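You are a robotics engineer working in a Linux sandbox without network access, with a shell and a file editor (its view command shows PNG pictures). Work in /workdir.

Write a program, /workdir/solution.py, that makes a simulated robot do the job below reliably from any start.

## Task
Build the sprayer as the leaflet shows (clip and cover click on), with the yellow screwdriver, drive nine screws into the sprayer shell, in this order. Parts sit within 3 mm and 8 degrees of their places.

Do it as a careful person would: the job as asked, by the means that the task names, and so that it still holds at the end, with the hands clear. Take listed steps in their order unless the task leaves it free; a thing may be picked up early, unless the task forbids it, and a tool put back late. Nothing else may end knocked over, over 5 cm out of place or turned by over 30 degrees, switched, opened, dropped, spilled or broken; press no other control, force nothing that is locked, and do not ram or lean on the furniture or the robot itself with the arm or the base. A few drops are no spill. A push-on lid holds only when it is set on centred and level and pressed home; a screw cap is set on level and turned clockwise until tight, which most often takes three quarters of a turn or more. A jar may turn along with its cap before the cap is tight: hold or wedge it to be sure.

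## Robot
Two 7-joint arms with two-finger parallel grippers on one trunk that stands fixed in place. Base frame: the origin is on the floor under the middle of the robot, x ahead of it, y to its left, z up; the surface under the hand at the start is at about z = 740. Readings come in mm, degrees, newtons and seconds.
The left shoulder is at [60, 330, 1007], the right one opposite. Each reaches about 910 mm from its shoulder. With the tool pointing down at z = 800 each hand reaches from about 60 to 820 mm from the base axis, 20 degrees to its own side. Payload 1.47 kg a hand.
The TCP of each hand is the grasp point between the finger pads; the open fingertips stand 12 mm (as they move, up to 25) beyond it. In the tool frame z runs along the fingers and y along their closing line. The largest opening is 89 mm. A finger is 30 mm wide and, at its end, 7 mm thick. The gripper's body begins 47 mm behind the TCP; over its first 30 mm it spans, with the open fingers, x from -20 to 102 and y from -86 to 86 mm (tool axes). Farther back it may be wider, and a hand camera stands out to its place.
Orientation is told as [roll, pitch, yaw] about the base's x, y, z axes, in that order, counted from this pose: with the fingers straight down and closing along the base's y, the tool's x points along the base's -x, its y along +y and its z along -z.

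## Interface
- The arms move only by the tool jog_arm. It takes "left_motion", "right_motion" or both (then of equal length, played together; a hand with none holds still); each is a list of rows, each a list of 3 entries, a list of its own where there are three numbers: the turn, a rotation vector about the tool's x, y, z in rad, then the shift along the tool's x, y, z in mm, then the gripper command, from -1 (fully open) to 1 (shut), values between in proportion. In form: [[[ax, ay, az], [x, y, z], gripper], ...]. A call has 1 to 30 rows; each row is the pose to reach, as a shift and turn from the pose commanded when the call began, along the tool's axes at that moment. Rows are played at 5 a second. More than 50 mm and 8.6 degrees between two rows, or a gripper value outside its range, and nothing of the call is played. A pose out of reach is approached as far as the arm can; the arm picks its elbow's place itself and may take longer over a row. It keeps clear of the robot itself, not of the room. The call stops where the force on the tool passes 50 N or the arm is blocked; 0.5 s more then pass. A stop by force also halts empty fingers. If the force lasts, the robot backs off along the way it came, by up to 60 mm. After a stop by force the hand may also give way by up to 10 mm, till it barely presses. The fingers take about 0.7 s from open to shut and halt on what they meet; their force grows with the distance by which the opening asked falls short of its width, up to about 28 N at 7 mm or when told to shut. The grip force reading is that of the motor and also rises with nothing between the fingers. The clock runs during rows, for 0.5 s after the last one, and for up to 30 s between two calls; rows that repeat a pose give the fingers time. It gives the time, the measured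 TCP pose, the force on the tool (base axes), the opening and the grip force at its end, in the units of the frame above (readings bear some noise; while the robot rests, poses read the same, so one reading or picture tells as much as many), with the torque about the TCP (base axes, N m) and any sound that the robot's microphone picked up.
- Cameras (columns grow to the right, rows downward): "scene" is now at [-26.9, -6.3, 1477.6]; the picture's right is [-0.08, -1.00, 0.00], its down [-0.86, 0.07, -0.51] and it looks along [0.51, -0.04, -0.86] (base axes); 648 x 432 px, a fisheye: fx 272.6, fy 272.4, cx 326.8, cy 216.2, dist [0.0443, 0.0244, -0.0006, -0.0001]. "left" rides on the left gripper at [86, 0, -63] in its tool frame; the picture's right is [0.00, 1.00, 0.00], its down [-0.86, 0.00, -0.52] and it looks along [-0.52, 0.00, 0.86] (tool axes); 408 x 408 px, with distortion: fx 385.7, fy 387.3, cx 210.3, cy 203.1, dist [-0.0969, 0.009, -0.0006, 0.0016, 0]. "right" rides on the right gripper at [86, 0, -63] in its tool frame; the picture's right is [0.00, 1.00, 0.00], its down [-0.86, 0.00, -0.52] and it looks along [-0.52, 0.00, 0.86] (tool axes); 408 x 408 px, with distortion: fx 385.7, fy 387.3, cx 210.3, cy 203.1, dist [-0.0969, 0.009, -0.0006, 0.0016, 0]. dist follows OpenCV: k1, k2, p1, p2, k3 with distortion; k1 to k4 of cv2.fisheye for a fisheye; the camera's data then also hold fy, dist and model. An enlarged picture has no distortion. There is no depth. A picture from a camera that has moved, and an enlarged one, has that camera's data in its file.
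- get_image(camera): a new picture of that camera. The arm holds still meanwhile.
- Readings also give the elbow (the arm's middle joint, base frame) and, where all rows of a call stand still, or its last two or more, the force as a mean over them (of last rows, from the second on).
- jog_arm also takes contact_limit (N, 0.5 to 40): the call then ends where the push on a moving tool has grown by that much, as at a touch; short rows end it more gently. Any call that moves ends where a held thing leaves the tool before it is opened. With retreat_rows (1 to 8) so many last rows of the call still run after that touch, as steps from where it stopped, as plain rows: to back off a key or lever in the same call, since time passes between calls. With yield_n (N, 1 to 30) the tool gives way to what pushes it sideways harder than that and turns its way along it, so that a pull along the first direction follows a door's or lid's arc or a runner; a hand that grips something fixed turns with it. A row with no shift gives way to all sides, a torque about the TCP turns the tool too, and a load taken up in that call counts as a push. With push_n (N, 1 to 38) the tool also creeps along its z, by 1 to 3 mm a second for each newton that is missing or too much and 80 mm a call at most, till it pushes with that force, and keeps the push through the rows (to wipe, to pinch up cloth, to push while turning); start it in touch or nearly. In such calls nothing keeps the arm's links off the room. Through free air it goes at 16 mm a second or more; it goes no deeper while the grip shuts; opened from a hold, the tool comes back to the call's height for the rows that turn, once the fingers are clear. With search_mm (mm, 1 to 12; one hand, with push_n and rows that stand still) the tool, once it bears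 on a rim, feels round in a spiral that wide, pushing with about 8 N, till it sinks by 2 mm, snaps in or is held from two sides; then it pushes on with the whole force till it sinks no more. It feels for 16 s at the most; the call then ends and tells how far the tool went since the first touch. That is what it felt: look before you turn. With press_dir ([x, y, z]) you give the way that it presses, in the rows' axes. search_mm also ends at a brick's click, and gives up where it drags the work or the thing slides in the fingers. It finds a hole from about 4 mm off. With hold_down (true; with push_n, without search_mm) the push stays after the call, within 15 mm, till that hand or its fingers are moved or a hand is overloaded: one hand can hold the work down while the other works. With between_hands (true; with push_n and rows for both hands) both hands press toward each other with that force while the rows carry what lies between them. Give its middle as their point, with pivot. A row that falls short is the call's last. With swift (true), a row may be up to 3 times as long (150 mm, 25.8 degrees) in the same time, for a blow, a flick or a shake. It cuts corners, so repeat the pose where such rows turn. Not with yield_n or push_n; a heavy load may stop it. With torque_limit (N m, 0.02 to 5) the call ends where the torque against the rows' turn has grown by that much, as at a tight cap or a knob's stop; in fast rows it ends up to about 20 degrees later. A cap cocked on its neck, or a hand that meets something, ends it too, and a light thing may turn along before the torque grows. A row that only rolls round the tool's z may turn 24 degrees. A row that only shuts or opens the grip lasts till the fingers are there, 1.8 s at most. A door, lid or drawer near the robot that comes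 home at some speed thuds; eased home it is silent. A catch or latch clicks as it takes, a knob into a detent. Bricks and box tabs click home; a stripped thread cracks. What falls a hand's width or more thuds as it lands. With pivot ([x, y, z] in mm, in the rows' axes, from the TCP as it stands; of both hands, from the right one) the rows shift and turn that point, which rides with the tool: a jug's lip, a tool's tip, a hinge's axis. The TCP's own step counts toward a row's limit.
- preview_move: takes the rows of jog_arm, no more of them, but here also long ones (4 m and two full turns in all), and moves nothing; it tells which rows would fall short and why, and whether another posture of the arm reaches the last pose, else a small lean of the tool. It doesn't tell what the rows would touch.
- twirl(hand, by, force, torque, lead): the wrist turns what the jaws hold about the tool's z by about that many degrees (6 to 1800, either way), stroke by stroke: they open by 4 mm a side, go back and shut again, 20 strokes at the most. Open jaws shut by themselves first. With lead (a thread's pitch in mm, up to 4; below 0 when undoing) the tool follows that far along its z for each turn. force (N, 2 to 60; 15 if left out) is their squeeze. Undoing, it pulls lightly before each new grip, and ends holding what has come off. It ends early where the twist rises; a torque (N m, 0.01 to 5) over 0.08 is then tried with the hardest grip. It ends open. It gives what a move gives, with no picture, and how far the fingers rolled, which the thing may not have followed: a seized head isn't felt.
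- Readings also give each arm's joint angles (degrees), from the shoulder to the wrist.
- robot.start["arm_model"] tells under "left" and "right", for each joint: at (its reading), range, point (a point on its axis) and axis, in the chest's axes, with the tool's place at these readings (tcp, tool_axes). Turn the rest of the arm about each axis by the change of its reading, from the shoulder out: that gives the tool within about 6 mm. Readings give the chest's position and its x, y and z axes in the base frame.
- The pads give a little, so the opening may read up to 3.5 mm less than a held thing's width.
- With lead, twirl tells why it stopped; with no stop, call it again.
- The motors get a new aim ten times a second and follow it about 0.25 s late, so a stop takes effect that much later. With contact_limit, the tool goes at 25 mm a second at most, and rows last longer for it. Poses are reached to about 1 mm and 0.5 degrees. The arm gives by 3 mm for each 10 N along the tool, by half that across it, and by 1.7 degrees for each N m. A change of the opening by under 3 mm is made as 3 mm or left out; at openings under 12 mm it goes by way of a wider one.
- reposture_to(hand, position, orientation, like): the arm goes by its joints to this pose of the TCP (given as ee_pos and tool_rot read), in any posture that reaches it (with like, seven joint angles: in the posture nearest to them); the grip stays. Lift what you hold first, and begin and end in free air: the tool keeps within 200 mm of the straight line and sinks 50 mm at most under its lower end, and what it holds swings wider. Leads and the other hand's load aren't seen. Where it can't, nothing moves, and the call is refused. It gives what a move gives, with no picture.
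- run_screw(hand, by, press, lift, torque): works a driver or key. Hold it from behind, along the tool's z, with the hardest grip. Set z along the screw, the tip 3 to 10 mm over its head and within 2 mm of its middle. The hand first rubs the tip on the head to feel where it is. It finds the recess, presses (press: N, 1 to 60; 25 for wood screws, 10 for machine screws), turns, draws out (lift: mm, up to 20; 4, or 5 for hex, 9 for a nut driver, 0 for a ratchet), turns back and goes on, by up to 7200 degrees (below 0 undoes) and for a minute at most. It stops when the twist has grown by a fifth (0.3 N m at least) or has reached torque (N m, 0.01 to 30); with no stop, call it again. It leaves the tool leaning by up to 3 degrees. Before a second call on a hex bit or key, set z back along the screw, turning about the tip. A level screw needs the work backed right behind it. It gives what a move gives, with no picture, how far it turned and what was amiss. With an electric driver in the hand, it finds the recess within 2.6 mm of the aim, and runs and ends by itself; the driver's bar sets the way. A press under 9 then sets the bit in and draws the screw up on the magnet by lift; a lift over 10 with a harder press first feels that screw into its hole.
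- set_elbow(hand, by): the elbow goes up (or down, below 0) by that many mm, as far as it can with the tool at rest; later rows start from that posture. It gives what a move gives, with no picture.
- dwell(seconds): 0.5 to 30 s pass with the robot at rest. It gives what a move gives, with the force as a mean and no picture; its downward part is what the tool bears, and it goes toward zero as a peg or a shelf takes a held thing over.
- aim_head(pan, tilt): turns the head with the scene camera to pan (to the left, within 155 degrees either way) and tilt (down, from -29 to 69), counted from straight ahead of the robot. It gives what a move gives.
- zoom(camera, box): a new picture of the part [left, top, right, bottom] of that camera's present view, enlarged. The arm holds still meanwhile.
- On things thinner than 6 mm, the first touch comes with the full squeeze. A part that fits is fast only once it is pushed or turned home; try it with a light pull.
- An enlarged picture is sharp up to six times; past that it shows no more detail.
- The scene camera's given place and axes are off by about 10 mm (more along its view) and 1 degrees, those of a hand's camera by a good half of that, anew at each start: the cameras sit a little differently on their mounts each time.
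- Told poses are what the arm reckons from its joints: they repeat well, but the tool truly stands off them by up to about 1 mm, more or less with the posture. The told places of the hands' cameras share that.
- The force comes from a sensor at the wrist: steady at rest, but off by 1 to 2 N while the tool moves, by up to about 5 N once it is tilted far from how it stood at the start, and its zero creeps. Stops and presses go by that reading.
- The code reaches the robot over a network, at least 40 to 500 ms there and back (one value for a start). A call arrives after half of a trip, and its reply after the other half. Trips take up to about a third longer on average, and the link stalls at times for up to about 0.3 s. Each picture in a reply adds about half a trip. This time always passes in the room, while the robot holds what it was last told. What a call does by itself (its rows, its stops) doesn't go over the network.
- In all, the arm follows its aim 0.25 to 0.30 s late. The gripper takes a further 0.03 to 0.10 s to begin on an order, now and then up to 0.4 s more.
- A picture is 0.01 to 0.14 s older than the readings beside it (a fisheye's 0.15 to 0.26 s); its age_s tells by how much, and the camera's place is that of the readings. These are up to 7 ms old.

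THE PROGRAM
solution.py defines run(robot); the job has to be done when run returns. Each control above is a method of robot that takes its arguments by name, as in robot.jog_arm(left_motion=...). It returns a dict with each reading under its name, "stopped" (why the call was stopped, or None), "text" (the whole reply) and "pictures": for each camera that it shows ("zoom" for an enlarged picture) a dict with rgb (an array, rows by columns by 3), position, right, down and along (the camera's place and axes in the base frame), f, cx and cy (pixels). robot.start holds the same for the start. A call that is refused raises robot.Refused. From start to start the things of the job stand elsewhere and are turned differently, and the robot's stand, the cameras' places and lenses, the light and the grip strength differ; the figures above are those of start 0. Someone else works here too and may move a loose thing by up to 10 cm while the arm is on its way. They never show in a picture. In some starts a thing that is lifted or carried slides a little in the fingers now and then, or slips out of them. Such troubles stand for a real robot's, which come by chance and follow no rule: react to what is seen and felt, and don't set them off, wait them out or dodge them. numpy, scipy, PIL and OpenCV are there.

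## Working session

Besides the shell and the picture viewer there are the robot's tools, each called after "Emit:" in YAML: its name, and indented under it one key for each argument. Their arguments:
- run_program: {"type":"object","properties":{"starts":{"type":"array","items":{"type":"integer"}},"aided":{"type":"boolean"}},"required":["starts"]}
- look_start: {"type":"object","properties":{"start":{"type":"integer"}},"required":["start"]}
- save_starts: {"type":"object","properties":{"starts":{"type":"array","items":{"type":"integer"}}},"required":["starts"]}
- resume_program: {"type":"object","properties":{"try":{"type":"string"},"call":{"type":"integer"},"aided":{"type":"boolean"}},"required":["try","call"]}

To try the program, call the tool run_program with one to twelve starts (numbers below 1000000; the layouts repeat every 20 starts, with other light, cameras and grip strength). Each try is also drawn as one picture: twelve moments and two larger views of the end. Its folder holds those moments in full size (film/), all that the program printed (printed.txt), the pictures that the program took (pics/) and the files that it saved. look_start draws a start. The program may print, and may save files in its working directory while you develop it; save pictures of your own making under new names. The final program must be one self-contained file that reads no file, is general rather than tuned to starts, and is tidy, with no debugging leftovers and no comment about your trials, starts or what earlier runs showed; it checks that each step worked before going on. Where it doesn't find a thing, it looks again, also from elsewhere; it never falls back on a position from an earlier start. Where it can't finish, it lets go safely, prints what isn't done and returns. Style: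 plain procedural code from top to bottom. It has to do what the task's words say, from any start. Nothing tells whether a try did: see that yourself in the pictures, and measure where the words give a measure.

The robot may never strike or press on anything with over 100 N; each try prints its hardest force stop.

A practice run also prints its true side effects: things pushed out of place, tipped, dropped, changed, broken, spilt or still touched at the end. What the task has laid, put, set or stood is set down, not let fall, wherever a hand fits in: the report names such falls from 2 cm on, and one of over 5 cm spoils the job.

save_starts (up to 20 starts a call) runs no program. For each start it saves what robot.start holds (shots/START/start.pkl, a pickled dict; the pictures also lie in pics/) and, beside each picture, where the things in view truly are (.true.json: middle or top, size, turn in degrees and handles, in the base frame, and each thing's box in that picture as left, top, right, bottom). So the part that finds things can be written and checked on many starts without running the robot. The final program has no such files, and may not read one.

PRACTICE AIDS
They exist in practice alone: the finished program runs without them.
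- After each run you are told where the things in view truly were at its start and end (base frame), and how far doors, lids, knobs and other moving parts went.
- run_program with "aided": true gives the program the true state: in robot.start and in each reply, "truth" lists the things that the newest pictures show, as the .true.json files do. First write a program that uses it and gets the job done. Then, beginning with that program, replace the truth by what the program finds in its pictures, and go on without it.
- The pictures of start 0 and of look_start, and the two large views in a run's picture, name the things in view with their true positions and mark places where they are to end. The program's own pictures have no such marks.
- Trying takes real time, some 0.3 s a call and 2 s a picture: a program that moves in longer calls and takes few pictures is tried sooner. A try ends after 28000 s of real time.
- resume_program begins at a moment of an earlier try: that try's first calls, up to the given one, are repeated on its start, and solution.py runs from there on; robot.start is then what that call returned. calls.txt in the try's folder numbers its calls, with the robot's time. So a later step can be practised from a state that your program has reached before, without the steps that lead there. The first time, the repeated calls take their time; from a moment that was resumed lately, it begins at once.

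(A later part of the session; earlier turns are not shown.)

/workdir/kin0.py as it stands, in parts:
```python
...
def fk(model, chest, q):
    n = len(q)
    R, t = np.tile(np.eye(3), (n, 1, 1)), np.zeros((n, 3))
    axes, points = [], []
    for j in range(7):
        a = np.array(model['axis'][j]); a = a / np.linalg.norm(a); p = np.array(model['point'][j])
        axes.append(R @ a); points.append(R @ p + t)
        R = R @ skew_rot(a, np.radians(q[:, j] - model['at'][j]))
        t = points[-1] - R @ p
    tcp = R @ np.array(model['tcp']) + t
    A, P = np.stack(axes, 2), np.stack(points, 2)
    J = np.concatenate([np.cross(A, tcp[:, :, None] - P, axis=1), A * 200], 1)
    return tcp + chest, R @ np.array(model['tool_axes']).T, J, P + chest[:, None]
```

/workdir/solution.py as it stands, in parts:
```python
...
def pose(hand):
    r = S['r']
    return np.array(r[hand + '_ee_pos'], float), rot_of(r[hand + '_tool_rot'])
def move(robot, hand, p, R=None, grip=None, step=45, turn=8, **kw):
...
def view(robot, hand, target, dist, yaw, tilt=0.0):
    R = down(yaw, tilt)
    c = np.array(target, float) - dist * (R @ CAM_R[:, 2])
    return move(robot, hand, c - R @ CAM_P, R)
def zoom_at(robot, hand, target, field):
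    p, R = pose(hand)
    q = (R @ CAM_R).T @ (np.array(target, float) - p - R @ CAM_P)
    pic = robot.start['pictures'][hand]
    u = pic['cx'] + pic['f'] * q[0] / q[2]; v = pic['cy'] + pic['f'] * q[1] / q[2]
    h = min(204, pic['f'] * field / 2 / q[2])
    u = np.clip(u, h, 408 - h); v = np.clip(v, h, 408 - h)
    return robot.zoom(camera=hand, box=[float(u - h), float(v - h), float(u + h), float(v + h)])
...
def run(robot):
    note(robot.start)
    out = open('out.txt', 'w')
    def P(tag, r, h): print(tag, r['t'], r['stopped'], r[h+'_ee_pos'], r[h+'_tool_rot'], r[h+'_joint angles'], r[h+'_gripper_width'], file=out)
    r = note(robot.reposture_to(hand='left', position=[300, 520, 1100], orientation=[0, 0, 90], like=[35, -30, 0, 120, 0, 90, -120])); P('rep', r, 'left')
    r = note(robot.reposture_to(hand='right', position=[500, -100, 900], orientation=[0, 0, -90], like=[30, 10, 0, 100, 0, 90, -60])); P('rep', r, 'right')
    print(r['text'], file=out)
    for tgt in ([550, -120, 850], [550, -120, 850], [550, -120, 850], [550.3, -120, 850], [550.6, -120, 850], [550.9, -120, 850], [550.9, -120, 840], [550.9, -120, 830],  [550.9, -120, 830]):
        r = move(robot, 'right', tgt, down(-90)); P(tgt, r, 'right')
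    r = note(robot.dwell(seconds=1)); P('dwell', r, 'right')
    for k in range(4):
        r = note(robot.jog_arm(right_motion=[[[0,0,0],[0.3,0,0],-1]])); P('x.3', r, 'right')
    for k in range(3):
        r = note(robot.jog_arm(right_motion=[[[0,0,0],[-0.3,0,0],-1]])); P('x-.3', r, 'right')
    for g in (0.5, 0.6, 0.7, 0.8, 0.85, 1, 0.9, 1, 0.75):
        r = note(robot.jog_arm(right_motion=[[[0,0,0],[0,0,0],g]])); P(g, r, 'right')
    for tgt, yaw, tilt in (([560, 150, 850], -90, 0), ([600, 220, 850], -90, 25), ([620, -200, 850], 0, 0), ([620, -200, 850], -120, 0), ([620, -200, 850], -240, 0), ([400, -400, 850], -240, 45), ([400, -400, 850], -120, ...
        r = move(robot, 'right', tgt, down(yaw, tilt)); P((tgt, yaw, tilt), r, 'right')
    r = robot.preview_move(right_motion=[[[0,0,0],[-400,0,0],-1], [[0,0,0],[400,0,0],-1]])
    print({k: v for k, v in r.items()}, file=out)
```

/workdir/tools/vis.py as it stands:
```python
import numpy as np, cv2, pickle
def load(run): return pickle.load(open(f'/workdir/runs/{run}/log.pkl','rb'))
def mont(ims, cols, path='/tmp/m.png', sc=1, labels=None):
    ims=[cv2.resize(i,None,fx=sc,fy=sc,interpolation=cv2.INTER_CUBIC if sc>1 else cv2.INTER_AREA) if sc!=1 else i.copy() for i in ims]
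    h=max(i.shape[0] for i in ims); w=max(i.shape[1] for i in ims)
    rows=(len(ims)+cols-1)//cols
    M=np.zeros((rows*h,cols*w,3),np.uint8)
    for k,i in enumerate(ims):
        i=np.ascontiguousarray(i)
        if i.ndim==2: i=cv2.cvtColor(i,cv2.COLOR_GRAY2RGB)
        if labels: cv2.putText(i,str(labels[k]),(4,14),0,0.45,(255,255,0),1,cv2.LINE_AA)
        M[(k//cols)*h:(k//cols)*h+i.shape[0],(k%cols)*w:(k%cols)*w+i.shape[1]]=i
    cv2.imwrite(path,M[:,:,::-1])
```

```bash
cd /workdir; mkdir -p src; cat > src/10_base.py <<'E'
"""Builds the sprayer after its leaflet and drives the nine screws.

Poses are 4 x 4 matrices in the base frame, lengths are in mm and angles in degrees.
"""
import cv2
import numpy as np
from scipy.optimize import least_squares
from scipy.spatial import ConvexHull
from scipy.spatial.transform import Rotation

HANDS = ("left", "right")
SIDE = {"left": 1, "right": -1}
X, Y, Z = np.eye(3)

state = {}


class Trouble(Exception):
    """A step did not work."""


# ---------------------------------------------------------------- poses

def shift(*xyz):
    pose = np.eye(4)
    pose[:3, 3] = np.ravel(xyz)
    return pose


def turn(axis, degrees=None):
    """A turn about an axis, or by a rotation vector in radians where no angle is given."""
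    vector = np.asarray(axis, float)
    if degrees is not None:
        vector = vector / np.linalg.norm(vector) * np.radians(degrees)
    pose = np.eye(4)
    pose[:3, :3] = cv2.Rodrigues(vector)[0]
    return pose


def inverse(pose):
    out = np.eye(4)
    out[:3, :3] = pose[:3, :3].T
    out[:3, 3] = -pose[:3, :3].T @ pose[:3, 3]
    return out


def apply(pose, points):
    return np.asarray(points, float) @ pose[:3, :3].T + pose[:3, 3]


def rotation_vector(pose):
    return Rotation.from_matrix(pose[:3, :3]).as_rotvec()


def nudge(step):
    """The pose of a small step: a rotation vector, then a shift."""
    return shift(step[3:6]) @ turn(step[:3])


def gap(a, b):
    """Distance and angle between two poses."""
    step = inverse(a) @ b
    return np.linalg.norm(step[:3, 3]), np.degrees(np.linalg.norm(rotation_vector(step)))


def heading(vector):
    return np.degrees(np.arctan2(vector[1], vector[0]))


def swing(a, b):
    """The shortest turn that takes direction a to direction b."""
    axis = np.cross(a, b)
    sine = np.linalg.norm(axis)
    return turn(axis / max(sine, 1e-9) * np.arctan2(sine, np.dot(a, b)))


def raised(pose, by):
    return shift(0, 0, by) @ pose


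def pointing_down(yaw, tilt=0.0):
    """A tool orientation; a positive tilt turns the hand's camera towards the vertical."""
    return turn(Z, yaw) @ turn(Y, 180 + tilt)


# ---------------------------------------------------------------- arm kinematics

def forward(hand, joints):
    """Tool places, tool axes and Jacobians for rows of joint angles."""
    model = state["arm_model"][hand]
    axes = np.tile(np.eye(3), (len(joints), 1, 1))
    offset = np.zeros((len(joints), 3))
    lines, points = [], []
    for j in range(7):
        axis = np.array(model["axis"][j]) / np.linalg.norm(model["axis"][j])
        point = np.array(model["point"][j])
        lines.append(axes @ axis)
        points.append(axes @ point + offset)
        cross = np.cross(np.eye(3), axis)
        angle = np.radians(joints[:, j] - model["at"][j])[:, None, None]
        axes = axes @ (np.eye(3) + np.sin(angle) * cross + (1 - np.cos(angle)) * (cross @ cross))
        offset = points[-1] - axes @ point
    tcp = axes @ np.array(model["tcp"]) + offset
    lines, points = np.stack(lines, 2), np.stack(points, 2)
    jacobian = np.concatenate([np.cross(lines, tcp[:, :, None] - points, axis=1), 200 * lines], 1)
    return tcp + state["chest"], axes @ np.array(model["tool_axes"]).T, jacobian


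def converge(hand, poses, joints, rounds):
    """Moves rows of joint angles towards the poses. The last joint is left to turn without end."""
    low, high = np.array(state["arm_model"][hand]["range"]).T + [[6], [-6]]
    low[3], low[6], high[6] = 38, -np.inf, np.inf
    for _ in range(rounds):
        tcp, axes, jacobian = forward(hand, joints)
        twist = Rotation.from_matrix(poses[:, :3, :3] @ axes.transpose(0, 2, 1)).as_rotvec()
        error = np.hstack([poses[:, :3, 3] - tcp, 200 * twist])
        damped = jacobian @ jacobian.transpose(0, 2, 1) + 50 * np.eye(6)
        step = np.degrees(jacobian.transpose(0, 2, 1) @ np.linalg.solve(damped, error[:, :, None]))[:, :, 0]
        step /= np.maximum(1, np.abs(step).max(1, keepdims=True) / 25)
        joints = np.clip(joints + step, low, high)
    return joints, np.linalg.norm(error, axis=1)


def postures(hand, poses):
    """Elbow-up joint angles for each pose, and how easy it is (below 0: out of reach)."""
    poses = np.array(poses).reshape(-1, 4, 4)
    wrist = poses[:, :3, 3] - 250 * poses[:, :3, 2] - state["arm_model"][hand]["point"][0]
    joints = np.tile([0.0, 25, 0, 95, 0, 60, 0], (len(poses), 1))
    joints[:, 0] = state["arm_model"][hand]["axis"][0][2] * heading(wrist.T)
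    _, axes, jacobian = forward(hand, joints)
    across = np.cross(axes[:, :, 1], poses[:, :3, 1])
    joints[:, 6] = np.degrees(np.arctan2((across * jacobian[:, 3:, 6]).sum(1) / 200,
                                         (axes[:, :, 1] * poses[:, :3, 1]).sum(1)))
    joints, error = converge(hand, poses, joints, 14)
    joints[:, 6] = (joints[:, 6] + 180) % 360 - 180
    ease = np.min([(joints[:, 3] - 40) / 25, (165 - joints[:, 3]) / 20, (168 - np.abs(joints[:, 6])) / 20,
                   (joints[:, 5] - 15) / 20, (165 - joints[:, 5]) / 20, (110 - np.abs(joints[:, 4])) / 40,
                   np.ones(len(poses))], axis=0)
    return joints, np.where(error < 1, ease, -9)


# ---------------------------------------------------------------- moving the hands

def call(control, **arguments):
    reply = getattr(state["robot"], control)(**arguments)
    if "t" in reply:
        state["reply"] = reply
    return reply


def reading(hand, name):
    return np.array(state["reply"][f"{hand}_{name}"], float)


def tool(hand):
    """The measured pose of a hand."""
    roll, pitch, yaw = reading(hand, "tool_rot")
    return shift(reading(hand, "ee_pos")) @ turn(Z, yaw) @ turn(Y, pitch) @ turn(X, roll) @ turn(Y, 180)


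def play(hand, poses, **options):
    """Plays the poses as rows and keeps track of the commanded pose. Returns why it stopped, or None."""
    arm = state[hand]
    for first in range(0, len(poses), 20):
        start = arm["aim"]
        steps = [inverse(start) @ pose for pose in poses[first:first + 20]]
        rows = [[rotation_vector(s).tolist(), s[:3, 3].tolist(), arm["grip"]] for s in steps]
        reply = call("jog_arm", **{f"{hand}_motion": rows}, **options)
        arm["aim"] = start @ steps[-1]
        if reply["stopped"]:
            way = [start] + list(poses[first:first + 20])
            arm["aim"] = nearest_on_way(way, tool(hand))
            return reply["stopped"]
        distance, angle = gap(arm["aim"], tool(hand))
        if not options and (distance > 6 or angle > 3):
            arm["aim"] = tool(hand)
            return "fell short"
    return None


def nearest_on_way(way, pose):
    fine = [p for a, b in zip(way, way[1:]) for p in between(a, b, 0.25, 0.25)]
    return min(fine, key=lambda p: np.linalg.norm(p[:3, 3] - pose[:3, 3]) + np.abs(p - pose)[:3, :3].sum() * 20)


def between(a, b, step=45.0, angle=8.0, extra_twist=0.0):
    """Poses on the straight way from a to b, ending with b."""
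    lean = swing(a[:3, 2], b[:3, 2])
    twist = heading((inverse(lean @ a) @ b)[:3, 0]) + extra_twist
    lean, way = rotation_vector(lean), b[:3, 3] - a[:3, 3]
    degrees = np.hypot(np.degrees(np.linalg.norm(lean)), twist)
    count = int(np.ceil(max(np.linalg.norm(way) / step, degrees / angle, 1)))
    poses = []
    for part in np.arange(1, count + 1) / count:
        pose = turn(lean * part) @ a @ turn(Z, twist * part)
        pose[:3, 3] = a[:3, 3] + way * part
        poses.append(pose)
    return poses


def move(hand, *poses, step=45.0, **options):
    """Straight moves through the poses."""
    way = [state[hand]["aim"], *poses]
    return play(hand, [p for a, b in zip(way, way[1:]) for p in between(a, b, step)], **options)


def set_opening(hand, width):
    """Opens or shuts the fingers and returns the opening that they reach."""
    state[hand]["grip"] = float(np.clip(1 - width / 44.4, -1, 1))
    play(hand, [state[hand]["aim"]])
    return float(reading(hand, "gripper_width"))


def follow(hand, poses):
    """The joint angles that the arm would end with after the poses, or None where it would get stuck."""
    joints = reading(hand, "joint angles")[None]
    for pose in poses:
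        joints, error = converge(hand, pose[None], joints, 3)
        if error[0] > 8 or abs(joints[0, 6]) > 178:
            return None
    return joints[0]


def travel(hand, goal, height):
    """Takes the hand to the goal, crossing with its TCP at the given height or above."""
    start = state[hand]["aim"]
    if gap(start, goal)[0] < 0.2 and gap(start, goal)[1] < 0.2:
        return
    up, over = (raised(p, max(0, height - p[2, 3])) for p in (start, goal))
    wanted = postures(hand, goal)[0][0]
    for extra in (0, 360, -360):
        way = between(start, up) + between(up, over, extra_twist=extra) + between(over, goal)
        end = follow(hand, way)
        if end is not None and abs(end[6] - wanted[6]) < 120:
            stop = play(hand, way)
            if stop is None:
                return
            if stop != "fell short":
                raise Trouble(f"the {hand} hand met something on its way")
            break
    reposture(hand, goal, height + 60)


def reposture(hand, goal, height):
    """Goes to the goal by the joints, high above the bench, and ends with the elbow up."""
    start = state[hand]["aim"]
    up, over = (raised(p, max(0, height - p[2, 3])) for p in (start, goal))
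    move(hand, up)
    angles = Rotation.from_matrix((over @ turn(Y, 180))[:3, :3]).as_euler("xyz", degrees=True)
    try:
        call("reposture_to", hand=hand, position=over[:3, 3].tolist(), orientation=angles.tolist(),
             like=postures(hand, over)[0][0].tolist())
    except state["robot"].Refused as refusal:
        raise Trouble(f"the {hand} arm cannot get there") from refusal
    state[hand]["aim"] = over if gap(over, tool(hand))[0] < 3 else tool(hand)
    if move(hand, goal):
        raise Trouble(f"the {hand} arm cannot get there")


def park(hand):
    travel(hand, shift(300, 500 * SIDE[hand], 1050) @ pointing_down(90 * SIDE[hand]), 900)


# ---------------------------------------------------------------- cameras

def told_pose(picture):
    left, _, right = np.linalg.svd(np.array([picture["right"], picture["down"], picture["along"]]).T)
    pose = shift(picture["position"])
    pose[:3, :3] = left @ right
    return pose


def camera_pose(camera):
    if camera == "scene":
        return state["scene"]["told"] @ state["scene"]["error"]
    return tool(camera) @ state[camera]["mount"] @ state[camera]["error"]


def pixel_in_frame(camera, point):
    """Where a point lies in a camera's plain picture, and the pixels per mm there."""
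    lens = state[camera]["lens"]
    local = apply(inverse(camera_pose(camera)), point)
    radius = np.hypot(*local[:2]) / max(local[2], 1e-6)
    if lens["model"] == "fisheye":
        angle = np.arctan(radius)
        bent = angle * (1 + lens["dist"][0] * angle ** 2 + lens["dist"][1] * angle ** 4)
    else:
        bent = radius * (1 + lens["dist"][0] * min(radius, 1) ** 2)
    pixel = [lens["cx"], lens["cy"]] + lens["f"] * bent * local[:2] / max(np.hypot(*local[:2]), 1e-6)
    return pixel, lens["f"] / np.linalg.norm(local)


def look(camera, point, field):
    """An enlarged picture about a point, some field mm wide."""
    pixel, scale = pixel_in_frame(camera, point)
    size = np.array(state[camera]["lens"]["rgb"].shape[1::-1])
    half = min(scale * field, size[1]) / 2
    middle = np.clip(pixel, half, size - half)
    picture = call("zoom", camera=camera, box=[*(middle - half).tolist(), *(middle + half).tolist()])["pictures"]["zoom"]
    told = told_pose(picture)
    return {"camera": camera, "rgb": np.asarray(picture["rgb"]), "told": told, "pose": told @ state[camera]["error"],
            "f": picture["f"], "middle": np.array([picture["cx"], picture["cy"]]),
            "hands": {h: (tool(h), float(reading(h, "gripper_width"))) for h in HANDS}}


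def project(view, points):
    local = apply(inverse(view["pose"]), points)
    return view["middle"] + view["f"] * local[..., :2] / local[..., 2:]


def on_level(view, pixels, height):
    """The points at a given height that are seen at the pixels."""
    flat = (np.asarray(pixels, float) - view["middle"]) / view["f"]
    rays = np.concatenate([flat, np.ones_like(flat[..., :1])], -1) @ view["pose"][:3, :3].T
    eye = view["pose"][:3, 3]
    return eye + rays * (height - eye[2]) / rays[..., 2:]


def scale_at(view, point):
    return view["f"] / apply(inverse(view["pose"]), point)[2]


def viewpoint(hand, point, distance, yaw, tilt):
    """The tool pose that puts the point in the middle of the hand's picture."""
    return shift(point) @ pointing_down(yaw, tilt) @ shift(
        -apply(state[hand]["mount"], [0, 0, distance]))


def begin(robot):
    start = robot.start
    state.update(robot=robot, reply=start, arm_model=start["arm_model"], chest=np.array(start["chest position"]))
    state["scene"] = {"lens": start["pictures"]["scene"], "told": told_pose(start["pictures"]["scene"]),
                      "error": np.eye(4)}
    for hand in HANDS:
        picture = start["pictures"][hand]
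        state[hand] = {"lens": picture, "mount": inverse(tool(hand)) @ told_pose(picture), "error": np.eye(4),
                       "aim": tool(hand), "grip": -1.0}
E
cat > src/dev.py <<'E'


import pickle, time
LOG = []
OUT = open('out.txt', 'w', buffering=1)
def say(*a):
    print(*[np.round(x, 2).tolist() if isinstance(x, (np.ndarray, float)) else x for x in a], file=OUT)
def keep(view, tag):
    view['tag'] = tag; LOG.append(view); return view
def dump():
    pickle.dump(LOG, open('log.pkl', 'wb'))
E
cat > /tmp/main.py <<'E'
def run(robot):
    begin(robot)
    sh = [t for t in robot.start['truth'] if t['name'] == 'sprayer shell'][0]['centre']
    c = np.array([sh[0], sh[1], 789.])
    for hand in HANDS:
        say(hand, state[hand]['mount'])
        park(hand)
    for hand in HANDS:
        s = SIDE[hand]
        for yaw, tilt, d in [(20, 25, 330), (90, -10, 300), (90, 25, 260), (135, 0, 330), (180, 25, 300), (180, -15, 300), (240, 10, 300), (45, -15, 300)]:
            T = viewpoint(hand, c + [20, 0, 0], d, yaw * s, tilt)
            q, e = postures(hand, T)
            say(hand, yaw, tilt, q[0], e[0])
            if e[0] < 0: continue
            travel(hand, T, 900)
            say('    ', state['reply']['t'], reading(hand, 'joint angles'), np.array(gap(T, tool(hand))))
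            for x, y in [(50, 92), (60, -98), (50, 10), (-81, 48)]:
                keep(look(hand, c + [x, y, 0], 100), f's {hand} {yaw}_{tilt}')
        travel(hand, shift(c + [-70, -70, 40]) @ pointing_down(90 * s), 900)
        for w in (0, 14, 26, 40, 60):
            set_opening(hand, w)
            keep(look(hand, apply(tool(hand), [10, 0, 22]), 36 + w), f'f {hand} {w}')
        keep(look(hand, apply(tool(hand), [0, 0, 22]), 1000), f'F {hand}')
        other = HANDS[hand == 'left']
        set_opening(hand, 20)
        for yaw in (0, 90):
            travel(hand, shift(450, 60 * s, 900) @ pointing_down((90 + yaw) * s), 900)
            travel(other, viewpoint(other, [450, 60 * s, 920], 400, 90 * s, -45), 1000)
            keep(look(other, [450, 60 * s, 890], 90), f'o {hand} {yaw}')
            keep(look(other, [450, 60 * s, 960], 260), f'O {hand} {yaw}')
            keep(look('scene', [450, 60 * s, 960], 300), f'S {hand} {yaw}')
        set_opening(hand, 89)
        park(other)
        park(hand)
    dump()
E
cat src/10_base.py src/dev.py /tmp/main.py > solution.py
```

```text
(no output)
```

Emit:
run_program:
  starts: [17,11]
  aided: true

```text
start 17: the program ran to its end; ended at 134 s after 133 calls; force stops 0; side effects: none; picture: runs/008_start17/film.png
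truly, at the start (base frame, mm): pump motor middle [476.0, 293.0, 760.0], turned -103.0 degrees; pump head middle [276.0, -39.0, 753.0], turned -67.0 degrees; green circuit board middle [469.0, 157.0, 763.0], turned -92.0 degrees; line filter middle [409.0, 296.0, 758.0], turned -103.0 degrees; brass jet middle [407.0, 225.0, 755.0], turned 89.0 degrees; sprayer cell middle [336.0, 308.0, 757.0], turned -92.0 degrees; teal micro switch middle [445.0, 231.0, 756.0], turned 105.0 degrees; orange motor clip middle [568.0, 369.0, 746.0], turned 24.0 degrees; sprayer cover middle [378.0, -438.0, 753.0], turned -11.0 degrees; yellow screwdriver middle [589.0, -342.0, 757.0], turned -17.0 degrees; sprayer shell middle [453.0, -50.0, 771.0], turned -90.0 degrees; grey parts board middle [396.0, 228.0, 749.0], turned -92.0 degrees; leaflet middle [736.0, 33.0, 873.0], turned -88.0 degrees; motor stock box middle [763.0, 460.0, 770.0], turned -88.0 degrees; motor stock box middle [758.0, 550.0, 770.0], turned -93.0 degrees
truly, at the end (base frame, mm): pump motor middle [476.0, 293.0, 760.0], turned -103.0 degrees; pump head middle [276.0, -39.0, 753.0], turned -67.0 degrees; green circuit board middle [469.0, 157.0, 763.0], turned -92.0 degrees; line filter middle [409.0, 296.0, 758.0], turned -103.0 degrees; brass jet middle [407.0, 225.0, 755.0], turned 89.0 degrees; sprayer cell middle [336.0, 308.0, 757.0], turned -92.0 degrees; teal micro switch middle [445.0, 231.0, 756.0], turned 105.0 degrees; orange motor clip middle [568.0, 369.0, 746.0], turned 24.0 degrees; sprayer cover middle [378.0, -438.0, 753.0], turned -11.0 degrees; yellow screwdriver middle [589.0, -342.0, 757.0], turned -17.0 degrees; sprayer shell middle [453.0, -50.0, 771.0], turned -90.0 degrees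; grey parts board middle [396.0, 228.0, 749.0], turned -92.0 degrees

start 11: the program ran to its end; ended at 157 s after 115 calls; force stops 0; side effects: none; picture: runs/008_start11/film.png
truly, at the start (base frame, mm): pump motor middle [519.0, 295.0, 760.0], turned -106.0 degrees; pump head middle [628.0, 152.0, 753.0], turned -36.0 degrees; green circuit board middle [505.0, 160.0, 763.0], turned -95.0 degrees; line filter middle [452.0, 301.0, 758.0], turned -106.0 degrees; brass jet middle [446.0, 230.0, 755.0], turned 86.0 degrees; blue lamp board middle [440.0, 161.0, 761.0], turned -95.0 degrees; red contact middle [400.0, 259.0, 762.0], turned -95.0 degrees; black contact middle [351.0, 263.0, 762.0], turned -95.0 degrees; sprayer cell middle [379.0, 317.0, 757.0], turned -95.0 degrees; orange motor clip middle [365.0, 412.0, 746.0], turned -112.0 degrees; sprayer cover middle [540.0, -395.0, 753.0], turned 10.0 degrees; yellow screwdriver middle [484.0, -218.0, 757.0], turned -105.0 degrees; sprayer shell middle [503.0, -50.0, 771.0], turned -90.0 degrees; grey parts board middle [436.0, 234.0, 749.0], turned -95.0 degrees; leaflet middle [774.0, 88.0, 873.0], turned -93.0 degrees
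truly, at the end (base frame, mm): pump motor middle [519.0, 295.0, 760.0], turned -106.0 degrees; pump head middle [628.0, 152.0, 753.0], turned -36.0 degrees; green circuit board middle [505.0, 160.0, 763.0], turned -95.0 degrees; line filter middle [452.0, 301.0, 758.0], turned -106.0 degrees; brass jet middle [446.0, 230.0, 755.0], turned 86.0 degrees; blue lamp board middle [440.0, 161.0, 761.0], turned -95.0 degrees; red contact middle [400.0, 259.0, 762.0], turned -95.0 degrees; black contact middle [351.0, 263.0, 762.0], turned -95.0 degrees; sprayer cell middle [379.0, 317.0, 757.0], turned -95.0 degrees; orange motor clip middle [365.0, 412.0, 746.0], turned -112.0 degrees; sprayer cover middle [540.0, -395.0, 753.0], turned 10.0 degrees; yellow screwdriver middle [484.0, -218.0, 757.0], turned -105.0 degrees; sprayer shell middle [503.0, -50.0, 771.0], turned -90.0 degrees; grey parts board middle [436.0, 234.0, 749.0], turned -95.0 degrees
```

```bash
cd /workdir; cat runs/008_start17/out.txt
```

```text
left [[-0.0, -0.86, -0.52, 86.11], [1.0, 0.0, -0.0, -0.3], [0.0, -0.52, 0.86, -62.45], [0.0, 0.0, 0.0, 1.0]]
right [[0.0, -0.86, -0.52, 86.7], [1.0, 0.0, -0.0, 0.7], [0.0, -0.52, 0.86, -64.0], [0.0, 0.0, 0.0, 1.0]]
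left 20 25 [28.89, 32.93, 5.65, 63.08, 17.15, 98.9, -125.51] 0.92
     10.8 [46.0, 34.7, -22.6, 61.8, 30.9, 103.1, -132.6] [1.02, 0.17]
left 90 -10 [52.81, 44.88, -1.88, 50.7, -4.9, 92.27, -38.47] 0.43
     14.4 [69.1, 49.3, -37.3, 50.1, 19.8, 94.1, -49.0] [1.06, 0.32]
left 90 25 [25.9, 6.11, 8.91, 117.39, 27.87, 45.3, -73.21] 1.0
     17.1 [74.7, 8.2, -41.9, 116.7, 35.9, 48.3, -78.5] [0.88, 0.11]
left 135 0 [43.01, 38.31, -0.0, 56.05, -0.0, 85.64, -2.0] 0.64
     20.1 [65.4, 45.0, -44.8, 54.5, 29.8, 90.2, -14.8] [1.47, 0.32]
left 180 25 [57.73, 3.0, -7.76, 115.07, -25.2, 48.16, 64.73] 1.0
     23.2 [130.0, 25.9, -88.3, 116.1, 11.8, 45.0, 38.8] [0.46, 0.35]
left 180 -15 [31.4, 63.1, 4.99, 38.0, 4.25, 112.16, 35.38] -9.0
left 240 10 [45.86, 17.54, -3.32, 90.44, -9.09, 74.45, 105.29] 1.0
     26.5 [97.3, 39.4, -75.4, 89.4, 28.6, 79.5, 80.7] [0.79, 0.1]
left 45 -15 [64.16, 22.31, -4.89, 89.52, -13.27, 72.55, -70.96] 1.0
     33.9 [89.1, 26.0, -36.2, 89.9, 0.4, 71.4, -79.9] [1.41, 0.28]
right 20 25 [20.48, 20.98, 4.68, 80.65, 15.85, 96.32, -135.63] 1.0
     72.9 [13.8, 21.2, 13.4, 81.0, 13.1, 95.5, -133.6] [0.63, 0.22]
right 90 -10 [47.37, 23.86, -2.24, 84.51, -6.23, 78.83, -43.14] 1.0
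     76.5 [40.3, 23.9, 6.8, 84.6, -9.7, 78.9, -40.8] [0.81, 0.22]
right 90 25 [15.53, -2.42, 7.91, 126.5, 30.99, 49.75, -85.59] 1.0
     79.2 [21.6, -2.6, 1.8, 126.8, 30.9, 49.4, -85.4] [0.87, 0.33]
right 135 0 [35.75, 21.14, 0.0, 82.8, 0.0, 76.05, -9.25] 1.0
     82.3 [33.0, 21.2, 3.5, 82.7, -1.3, 76.2, -8.3] [0.54, 0.14]
right 180 25 [46.51, -10.67, -5.38, 130.9, -25.45, 43.19, 57.24] 1.0
     85.3 [36.3, -10.7, 4.3, 131.2, -22.8, 42.4, 55.4] [0.1, 0.11]
right 180 -15 [24.19, 40.9, 1.91, 58.71, 5.23, 93.93, 25.52] 0.75
     88.2 [25.7, 40.8, -0.7, 58.9, 6.6, 93.9, 24.6] [0.54, 0.19]
right 240 10 [37.94, 5.06, -3.55, 107.32, -10.37, 68.72, 98.27] 1.0
     91.7 [42.7, 5.0, -8.6, 107.4, -9.7, 68.6, 97.7] [0.28, 0.22]
right 45 -15 [59.15, 5.95, -5.42, 112.01, -15.74, 65.23, -74.23] 1.0
     99.1 [44.7, 6.0, 9.6, 111.9, -17.3, 65.6, -73.2] [0.38, 0.14]
```

```bash
cd /workdir; cat > tools/lib.py <<'E'
import sys,glob,pickle
sys.path.insert(0,'/workdir/tools')
from vis import *
for _f in sorted(glob.glob('/workdir/src/[0-9]*.py')): exec(compile(open(_f).read(),_f,'exec'))
np.set_printoptions(precision=2,suppress=True,linewidth=170)
E
cat > src/20_holes.py <<'E'


def grey(view):
    return cv2.cvtColor(view["rgb"], cv2.COLOR_RGB2GRAY).astype(np.float32)


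def find_holes(view, height, radius, rim, least=0.8):
    """Pixels of dark round holes in a light rim that lie level at about the given height."""
    centre = on_level(view, np.array(view["rgb"].shape[1::-1]) / 2, height)
    to_pixels = (project(view, centre + np.eye(3)[:2]) - project(view, centre)).T
    reach = int(rim * scale_at(view, centre)) + 2
    rows, columns = np.mgrid[-reach:reach + 1, -reach:reach + 1]
    out = np.linalg.norm(np.stack([columns, rows], -1) @ np.linalg.inv(to_pixels).T, axis=-1)
    pattern = np.clip((out - radius) * scale_at(view, centre) + 0.5, 0, 1).astype(np.float32)
    image = grey(view)
    match = cv2.matchTemplate(image, pattern, cv2.TM_CCOEFF_NORMED, mask=(out < rim).astype(np.float32))
    match[~(np.abs(match) < 1.01)] = 0
    pixels = []
    while match.max() > least:
        row, column = np.unravel_index(match.argmax(), match.shape)
        cv2.circle(match, (int(column), int(row)), reach, 0, -1)
        patch = image[row:row + 2 * reach + 1, column:column + 2 * reach + 1]
        light, dark = np.median(patch[(out > (radius + rim) / 2) & (out < rim)]), patch[out < 0.7 * radius].mean()
        if dark < 0.75 * light:
            weight = np.clip((0.8 * light + 0.2 * dark - patch) / (0.4 * (light - dark)), 0, 1) * (out < 0.85 * rim)
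            pixels.append(reach + np.array([column, row]) + [np.average(a, weights=weight) for a in (columns, rows)])
    return np.array(pixels).reshape(-1, 2)
E
cat > /tmp/ba.py <<'E'
exec(open('/workdir/tools/lib.py').read())
B=np.array([[635.38,0.5,790.19],[592.12,0.63,790.21],[633.07,-88.13,792.98],[633.61,-198.9,789.57],[592.36,-198.64,789.96],[573.47,-16.43,788.89],[573.12,-90.97,788.72],[471.78,-16.09,788.97],[471.49,-86.54,788.75]])-[553,-100,0]
ERR={}
for run,c in (('008_start17',[453,-50,0]),('008_start11',[503,-50,0])):
  L=load(run)
  for hand in HANDS:
    V=[v for v in L if v['tag'].startswith('s '+hand)]
    M=np.array([(inverse(v['hands'][hand][0])@v['told'])[:3,3] for v in V]); print(run,hand,M.mean(0),M.std(0))
    obs=[]
    for v in V:
        for uv in find_holes(v,789,1.0,2.2):
            e=np.linalg.norm((B+c)[:,:2]-on_level(v,uv,789)[:2],axis=1); i=e.argmin()
            if e[i]<16: obs.append((v,i,uv))
    def res(x):
        P=x[6:].reshape(-1,3); E=nudge(x[:6]); o=[]
        for v,i,uv in obs:
            v['pose']=v['told']@E; o.append((project(v,P[i])-uv)/scale_at(v,P[i]))
        return np.concatenate(o+[x[:3],x[3:6]*0.01])
    s=least_squares(res,np.r_[np.zeros(6),(B+c).ravel()],loss='soft_l1',f_scale=0.3)
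    r=res(s.x)[:-6].reshape(-1,2)
    print(len(obs),np.degrees(s.x[:3]),s.x[3:6],r.std()); print((s.x[6:].reshape(-1,3)-c).T)
    print([r[[o[0]['tag']==t for o in obs]].mean(0).round(2).tolist() for t in sorted(set(o[0]['tag'] for o in obs))])
    ERR[run,hand]=nudge(s.x[:6])
pickle.dump(ERR,open('/tmp/err.pkl','wb'))
L=load('008_start17')
mont([v['rgb'] for v in L if v['tag'].startswith('f left')]+[cv2.resize(v['rgb'],(408,408)) for v in L if v['tag'][0] in 'oOS' and 'left' in v['tag']][:5],5,sc=0.9)
E
python3 /tmp/ba.py
```

```text
008_start17 left [ 86.05  -0.16 -62.63] [0.25 0.42 0.22]
63 [ 0.29  0.45 -0.52] [ 0.56 -1.4  16.15] 0.30813495477961755
[[ 79.64  37.31  79.26  82.23  41.85  19.37  20.67 -80.14 -78.89]
 [ 99.83  99.14  13.22 -95.05 -95.85  82.1    9.18  80.28  11.26]
 [787.27 787.02 790.08 787.29 787.21 785.68 785.68 785.28 785.47]]
[[-0.12, -0.18], [0.26, 0.18], [0.4, 0.13], [-0.28, -0.12], [-0.43, 0.13], [-0.31, 0.07], [0.48, -0.23]]
008_start17 right [ 86.32  -0.34 -63.83] [0.72 0.3  0.21]
72 [-0.39 -0.45  0.44] [ 1.27 -2.73  4.38] 0.1272990340072699
[[ 80.76  37.89  79.01  80.26  39.4   19.49  19.7  -81.27 -81.09]
 [100.21 100.11  12.5  -97.12 -97.25  83.11   9.35  82.88  13.07]
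 [789.27 789.22 792.47 789.67 789.6  787.98 788.15 787.84 787.93]]
[[-0.1, 0.13], [0.04, 0.01], [-0.09, -0.1], [0.19, -0.0], [0.05, -0.02], [-0.26, 0.01], [-0.04, -0.1], [0.21, 0.08]]
008_start11 left [ 85.8   -0.17 -62.99] [0.41 0.39 0.44]
36 [-0.1   0.45 -0.  ] [ -0.23  -6.83 -11.95] 0.1000381193613824
[[ 81.89  39.03  79.57  80.17  39.26  20.51  20.22 -80.24 -80.51]
 [100.01 100.17  12.22 -97.58 -97.44  83.3    9.43  83.62  13.77]
 [788.71 788.73 791.64 788.64 788.71 787.47 787.47 787.58 787.54]]
[[-0.17, 0.01], [0.11, 0.09], [0.07, -0.03], [-0.02, -0.06]]
008_start11 right [ 85.95   0.08 -63.9 ] [0.54 0.34 0.52]
63 [-0.39 -0.22  0.72] [-1.91  3.59 -2.61] 0.1235179198424919
[[ 81.68  38.52  79.17  79.56  38.41  19.85  19.41 -81.58 -82.  ]
 [ 99.79 100.04  11.45 -98.94 -98.73  83.09   8.78  83.68  13.4 ]
 [789.82 789.88 792.77 790.   789.98 788.65 788.57 788.73 788.69]]
[[0.08, -0.19], [-0.08, 0.09], [-0.1, 0.11], [0.17, -0.04], [0.07, 0.19], [-0.01, -0.04], [-0.13, -0.12]]
```

View /tmp/m.png

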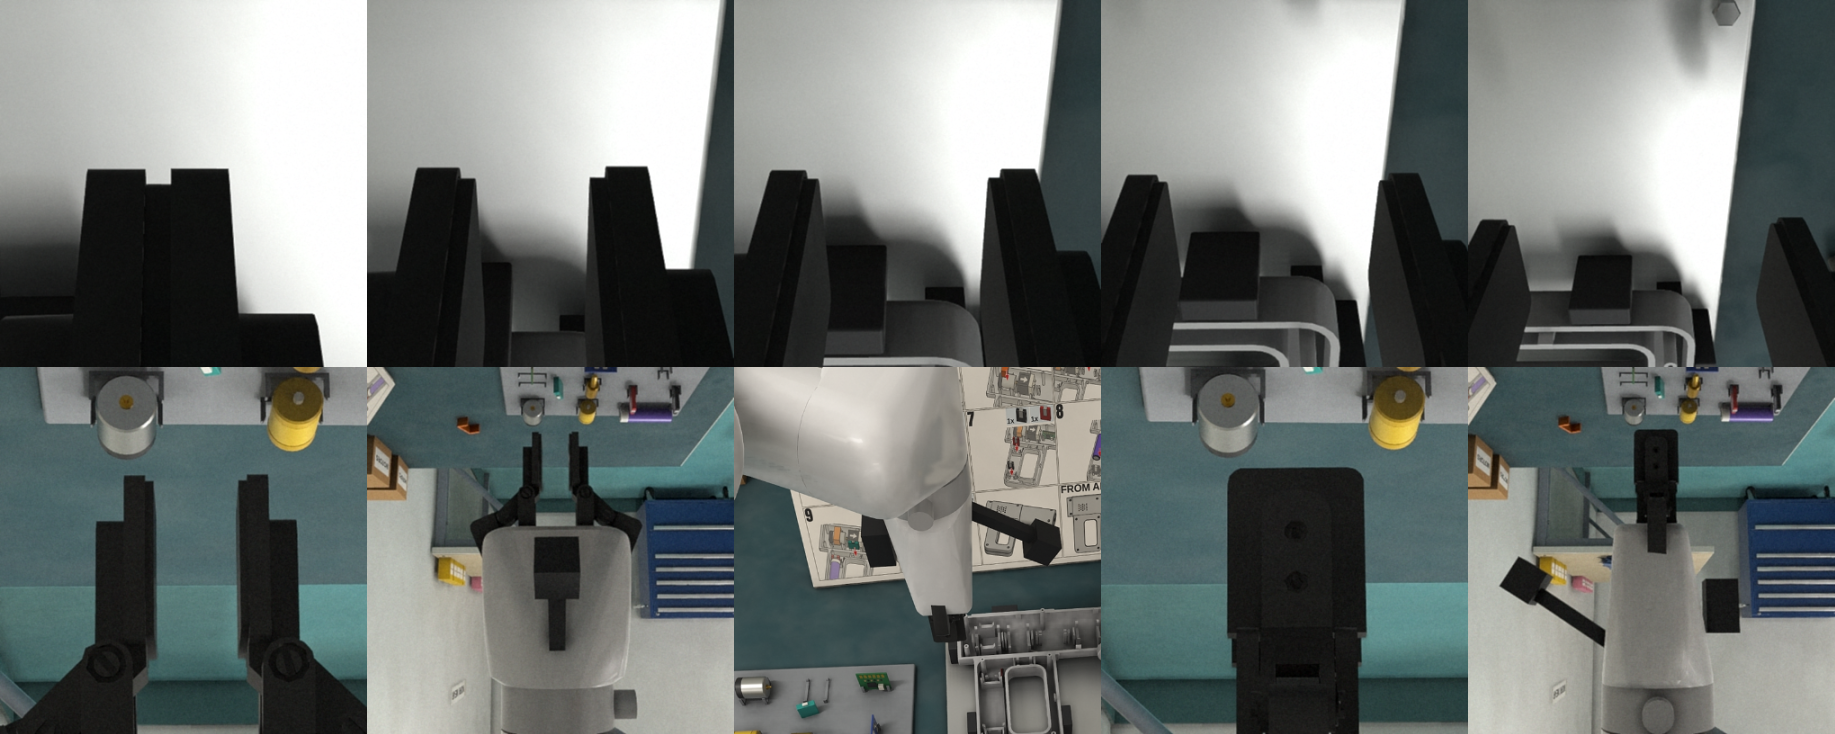

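```bash
cd /workdir; cat > /tmp/ba2.py <<'E'
exec(open('/workdir/tools/lib.py').read())
L=load('008_start17')
last=None
for v in L:
    if v['tag'].startswith('s right') or v['tag'].startswith('f right'):
        M=inverse(v['hands']['right'][0])@v['told']
        if last is None: M0=M
        if v['tag']!=last: print(v['tag'],M[:3,3],np.degrees(rotation_vector(inverse(M0)@M)),v['told'][:3,3])
        last=v['tag']
B=np.array([[635.38,0.5,790.19],[592.12,0.63,790.21],[633.07,-88.13,792.98],[633.61,-198.9,789.57],[592.36,-198.64,789.96],[573.47,-16.43,788.89],[573.12,-90.97,788.72],[471.78,-16.09,788.97],[471.49,-86.54,788.75]])-[553,-100,0]
sets=[];obs=[];groups=[]
for ri,(run,c) in enumerate((('008_start17',[453,-50,0]),('008_start11',[503,-50,0]))):
  L=load(run)
  for hand in HANDS:
    for v in L:
        if not v['tag'].startswith('s '+hand): continue
        if (run,v['tag']) not in groups: groups.append((run,v['tag']))
        for uv in find_holes(v,789,1.0,2.2):
            e=np.linalg.norm((B+c)[:,:2]-on_level(v,uv,789)[:2],axis=1); i=e.argmin()
            if e[i]<16: obs.append((ri,len(sets),len(groups)-1,i,v['told'],(uv-v['middle'])/v['f'],np.array(c)))
    sets.append((run,hand))
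ri,si,gi,bi=[np.array([o[k] for o in obs]) for k in range(4)]
told=np.array([o[4] for o in obs]); uv=np.array([o[5] for o in obs]); C=np.array([o[6] for o in obs])
G=len(groups)
for usef in (0,1):
  def res(x):
    P=x[:27].reshape(9,3); sh=x[27:33].reshape(2,3); E=x[33:61].reshape(4,7); D=x[61:].reshape(G,6)
    W=np.array([apply(shift(s[0],s[1],0)@turn(Z,s[2]),P) for s in sh])[ri,bi]+C
    T=told@np.array([nudge(e) for e in E])[si]@np.array([nudge(d) for d in D])[gi]
    q=np.einsum('nij,ni->nj',T[:,:3,:3],W-T[:,:3,3])
    r=(q[:,:2]/q[:,2:]*(1+usef*E[si,6:7])-uv)*q[:,2:]
    return np.concatenate([r.ravel()/0.03,D[:,:3].ravel()/np.radians(0.1),D[:,3:].ravel()/0.4,sh.ravel()/0.5,E[:,3:6].ravel()/20,E[:,6]/0.05])
  s=least_squares(res,np.r_[B.ravel(),np.zeros(6+28+6*G)],x_scale='jac')
  x=s.x; print('f' ,usef,'cost',s.cost,'pix',res(x)[:2*len(obs)].std()*0.03); print(x[:27].reshape(9,3).T, x[27:33]); E=x[33:61].reshape(4,7).copy(); E[:,:3]*=57.3; E[:,6]*=100; print(E)
  D=x[61:].reshape(G,6); print(np.degrees(D[:,:3].std(0)),D[:,3:].std(0))
E
python3 /tmp/ba2.py
```

```text
s right 20_25 [ 87.     0.25 -63.68] [0. 0. 0.] [ 438.4  -37.3 1116.5]
s right 90_-10 [ 86.4   -0.59 -63.84] [0.04 0.13 0.04] [ 471.8  147.9 1014.8]
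s right 90_25 [ 87.1   -0.77 -63.68] [-0.04  0.15 -0.02] [ 471.6  -22.4 1048.1]
s right 135_0 [ 86.23  -0.36 -63.85] [0.05 0.15 0.01] [ 592.6   71.3 1070.7]
s right 180_25 [ 85.89  -0.3  -64.  ] [ 0.1   0.1  -0.03] [ 504.7  -49.3 1086.8]
s right 180_-15 [ 85.23  -0.72 -63.55] [0.18 0.15 0.  ] [688.1 -48.9 996.7]
s right 240_10 [ 85.67   0.2  -64.05] [ 0.11  0.04 -0.04] [ 527.1 -142.9 1068.4]
s right 45_-15 [ 87.07  -0.32 -63.53] [0.   0.09 0.04] [319.1 102.6 996.6]
f right 0 [ 86.58  -0.3  -63.6 ] [0.03 0.15 0.03] [382.4 -33.7 892.3]
f right 14 [ 86.58  -0.4  -63.7 ] [0.03 0.15 0.03] [382.4 -33.7 892.4]
f right 26 [ 86.58  -0.4  -63.6 ] [0.03 0.15 0.03] [382.4 -33.7 892.3]
f right 40 [ 86.58  -0.4  -63.6 ] [0.03 0.15 0.03] [382.4 -33.7 892.3]
f right 60 [ 86.58  -0.4  -63.6 ] [0.03 0.15 0.03] [382.4 -33.7 892.3]
f 0 cost 158.8517403354889 pix 0.02103847919156404
[[ 81.1   38.21  79.27  80.49  39.58  19.78  19.91 -80.98 -80.86]
 [100.1  100.02  12.3  -97.46 -97.54  83.03   9.2   82.83  12.99]
 [788.9  788.93 791.93 789.03 789.05 787.7  787.72 787.73 787.75]] [-0.03  0.27  0.13  0.03 -0.27 -0.13]
[[  0.44   0.3    0.27   1.69   0.33  10.57  -0.  ]
 [ -0.39  -0.42   0.33   1.17  -3.02   4.48   0.  ]
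 [ -0.03   0.46  -0.19  -0.13  -6.41 -12.3   -0.  ]
 [ -0.36  -0.09   0.45  -2.33   3.3    0.08  -0.  ]]
[0.06 0.05 0.03] [0.38 0.46 0.24]
f 1 cost 156.79678868450418 pix 0.020845152728533232
[[ 81.07  38.2   79.24  80.46  39.57  19.78  19.91 -80.95 -80.82]
 [100.07  99.98  12.3  -97.41 -97.49  82.99   9.19  82.79  12.98]
 [788.87 788.9  791.91 789.02 789.04 787.68 787.71 787.71 787.74]] [-0.03  0.27  0.13  0.03 -0.27 -0.13]
[[  0.45   0.3    0.27   1.68   0.35  10.8   -0.03]
 [ -0.4   -0.42   0.33   1.18  -3.06   4.37   0.09]
 [ -0.04   0.46  -0.19  -0.15  -6.44 -12.52   0.12]
 [ -0.36  -0.09   0.45  -2.33   3.27   0.     0.08]]
[0.06 0.05 0.03] [0.38 0.46 0.24]
```

```bash
cd /workdir; sed -e 's/^for usef in (0,1):/for usef in (0,):/' -e '3,9d' /tmp/ba2.py > /tmp/ba3.py
python3 - <<'E'
s=open('/tmp/ba3.py').read()
s=s.replace("        if (run,v['tag']) not in groups","""        MM=shift(86,0,-63); MM[:3,:3]=np.array([[0,1,0],[-0.8565,0,-0.5162],[-0.5162,0,0.8565]]).T
        if MODE==1: v['told']=v['hands'][hand][0]@MM
        if MODE==2: v['told'][:3,3]=v['hands'][hand][0][:3,3]+v['told'][:3,:3]@MM[:3,:3].T@MM[:3,3]
        if (run,v['tag']) not in groups""")
s+="\n  print(np.array([T[:3,:3]@d[3:] for T,d in zip([told[gi==g][0] for g in range(G)],D)]).T)\n"
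for MODE in (0,1,2): exec(s)
E
```

```text
f 0 cost 158.8517403354889 pix 0.02103847919156404
[[ 81.1   38.21  79.27  80.49  39.58  19.78  19.91 -80.98 -80.86]
 [100.1  100.02  12.3  -97.46 -97.54  83.03   9.2   82.83  12.99]
 [788.9  788.93 791.93 789.03 789.05 787.7  787.72 787.73 787.75]] [-0.03  0.27  0.13  0.03 -0.27 -0.13]
[[  0.44   0.3    0.27   1.69   0.33  10.57  -0.  ]
 [ -0.39  -0.42   0.33   1.17  -3.02   4.48   0.  ]
 [ -0.03   0.46  -0.19  -0.13  -6.41 -12.3   -0.  ]
 [ -0.36  -0.09   0.45  -2.33   3.3    0.08  -0.  ]]
[0.06 0.05 0.03] [0.38 0.46 0.24]
[[-1.04 -0.14 -0.92 -0.63  0.14 -0.93 -0.04  0.47  0.32  0.69  0.08  0.46  0.7   0.46  0.4   0.06 -0.47 -0.4  -0.3   0.39  0.35  0.23  0.02 -0.13  0.12  0.07]
 [-0.46  0.59 -0.46  0.3   0.08  0.51 -0.16 -0.49  0.1  -0.05  0.11  0.03  0.14  0.12 -0.5  -0.53 -0.33 -0.41 -0.49 -0.06  0.46  0.02  0.26  0.38  0.58  0.32]
 [-0.22  0.83  0.04  0.24 -0.49  0.14  0.21 -0.25 -0.02  0.02  0.06 -0.18  0.22 -0.01  0.04 -0.03 -0.09 -0.04 -0.06 -0.19 -0.13 -0.   -0.18  0.11  0.16 -0.19]]Traceback (most recent call last):
  File "<stdin>", line 7, in <module>
TypeError: exec() arg 1 must be a string, bytes or code object
```

```bash
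cd /workdir; python3 - <<'E'
src=open('/tmp/ba3.py').read()
src=src.replace("        if (run,v['tag']) not in groups","""        MM=shift(86,0,-63); MM[:3,:3]=np.array([[0,1,0],[-0.8565,0,-0.5162],[-0.5162,0,0.8565]]).T
        if MODE==1: v['told']=v['hands'][hand][0]@MM
        if MODE==2: v['told'][:3,3]=v['hands'][hand][0][:3,3]+v['told'][:3,:3]@MM[:3,:3].T@MM[:3,3]
        if (run,v['tag']) not in groups""")
src+="\n  print(np.array([T[:3,:3]@d[3:] for T,d in zip([told[gi==g][0] for g in range(G)],D)]).T)\n"
for MODE in (1,2): exec(src)
E
```

```text
f 0 cost 570.2679708881558 pix 0.04313423704745145
[[ 80.03  37.84  78.31  79.64  39.41  19.73  19.92 -79.45 -79.23]
 [ 98.71  98.57  12.36 -95.56 -95.7   81.83   9.22  81.52  12.83]
 [788.06 788.09 790.99 788.21 788.23 786.89 786.86 786.89 786.92]] [ 0.13  0.21  0.08 -0.13 -0.21 -0.08]
[[ 0.36  0.39  0.18  0.95 -0.33 16.49  0.  ]
 [-0.52 -0.32  0.27  0.63 -3.55  9.26  0.  ]
 [-0.07  0.45 -0.27 -0.48 -6.37 -6.45  0.  ]
 [-0.44 -0.1   0.36 -2.59  3.2   4.98 -0.  ]]
[0.1  0.09 0.07] [0.51 0.48 0.43]
[[-0.51  0.34 -0.48 -0.09  0.24  0.16 -0.4  -0.63  0.79  1.15 -0.15  0.01 -0.19 -0.24 -0.13  0.4  -0.17 -0.1  -0.64  0.02  0.18  0.71 -0.28  0.29 -0.03 -0.31]
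 [-1.17  0.49 -0.16  0.59 -0.79 -0.04 -0.12 -0.98  0.41  0.45 -0.39  0.23  0.57  0.7   0.08  0.88 -0.3   0.06 -0.34 -0.54 -0.07  0.18 -0.07  0.25 -0.11  0.2 ]
 [-0.79  1.14  0.5   0.04 -0.39 -0.25  0.25 -0.56 -0.16  0.73  0.15 -0.13  0.36  0.1  -0.36  0.89 -0.43 -0.42 -0.63 -0.67  0.33  0.62  0.23 -0.71  0.19 -0.01]]
f 0 cost 625.0023111098819 pix 0.045147669857462144
[[ 80.15  37.95  78.4   79.69  39.45  19.84  19.99 -79.39 -79.19]
 [ 98.61  98.49  12.24 -95.71 -95.83  81.75   9.12  81.49  12.77]
 [788.27 788.29 791.23 788.55 788.57 787.1  787.1  787.03 787.13]] [ 0.03  0.22  0.09 -0.03 -0.22 -0.09]
[[ 0.45  0.36  0.28  1.16 -0.01 16.11  0.  ]
 [-0.48 -0.35  0.34  0.62 -3.41  8.91  0.  ]
 [-0.03  0.49 -0.29 -0.6  -6.27 -6.78 -0.  ]
 [-0.4  -0.03  0.37 -2.65  3.35  4.66  0.  ]]
[0.07 0.12 0.04] [0.65 0.5  0.4 ]
[[-0.49  0.07 -0.67  0.23 -0.19  0.14 -0.2  -0.54  0.83  1.53 -0.04 -0.12 -0.01 -0.52  0.01  0.38 -0.3  -0.   -0.59  0.15  0.27  0.79 -0.41  0.24 -0.2  -0.3 ]
 [-1.01  0.6  -0.68  0.91 -0.95  0.22 -0.18 -1.63  0.31  0.81 -0.38  0.39  0.7   0.61  0.07  0.68 -0.13  0.04 -0.22 -0.68 -0.06  0.34 -0.04  0.35 -0.23  0.08]
 [-0.69  1.31  0.46 -0.1  -0.32 -0.4   0.34 -0.35 -0.18  0.71  0.1  -0.14  0.02  0.07 -0.13  0.73 -0.26 -0.36 -0.65 -0.64  0.21  0.6   0.32 -0.55  0.31 -0.25]]
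```

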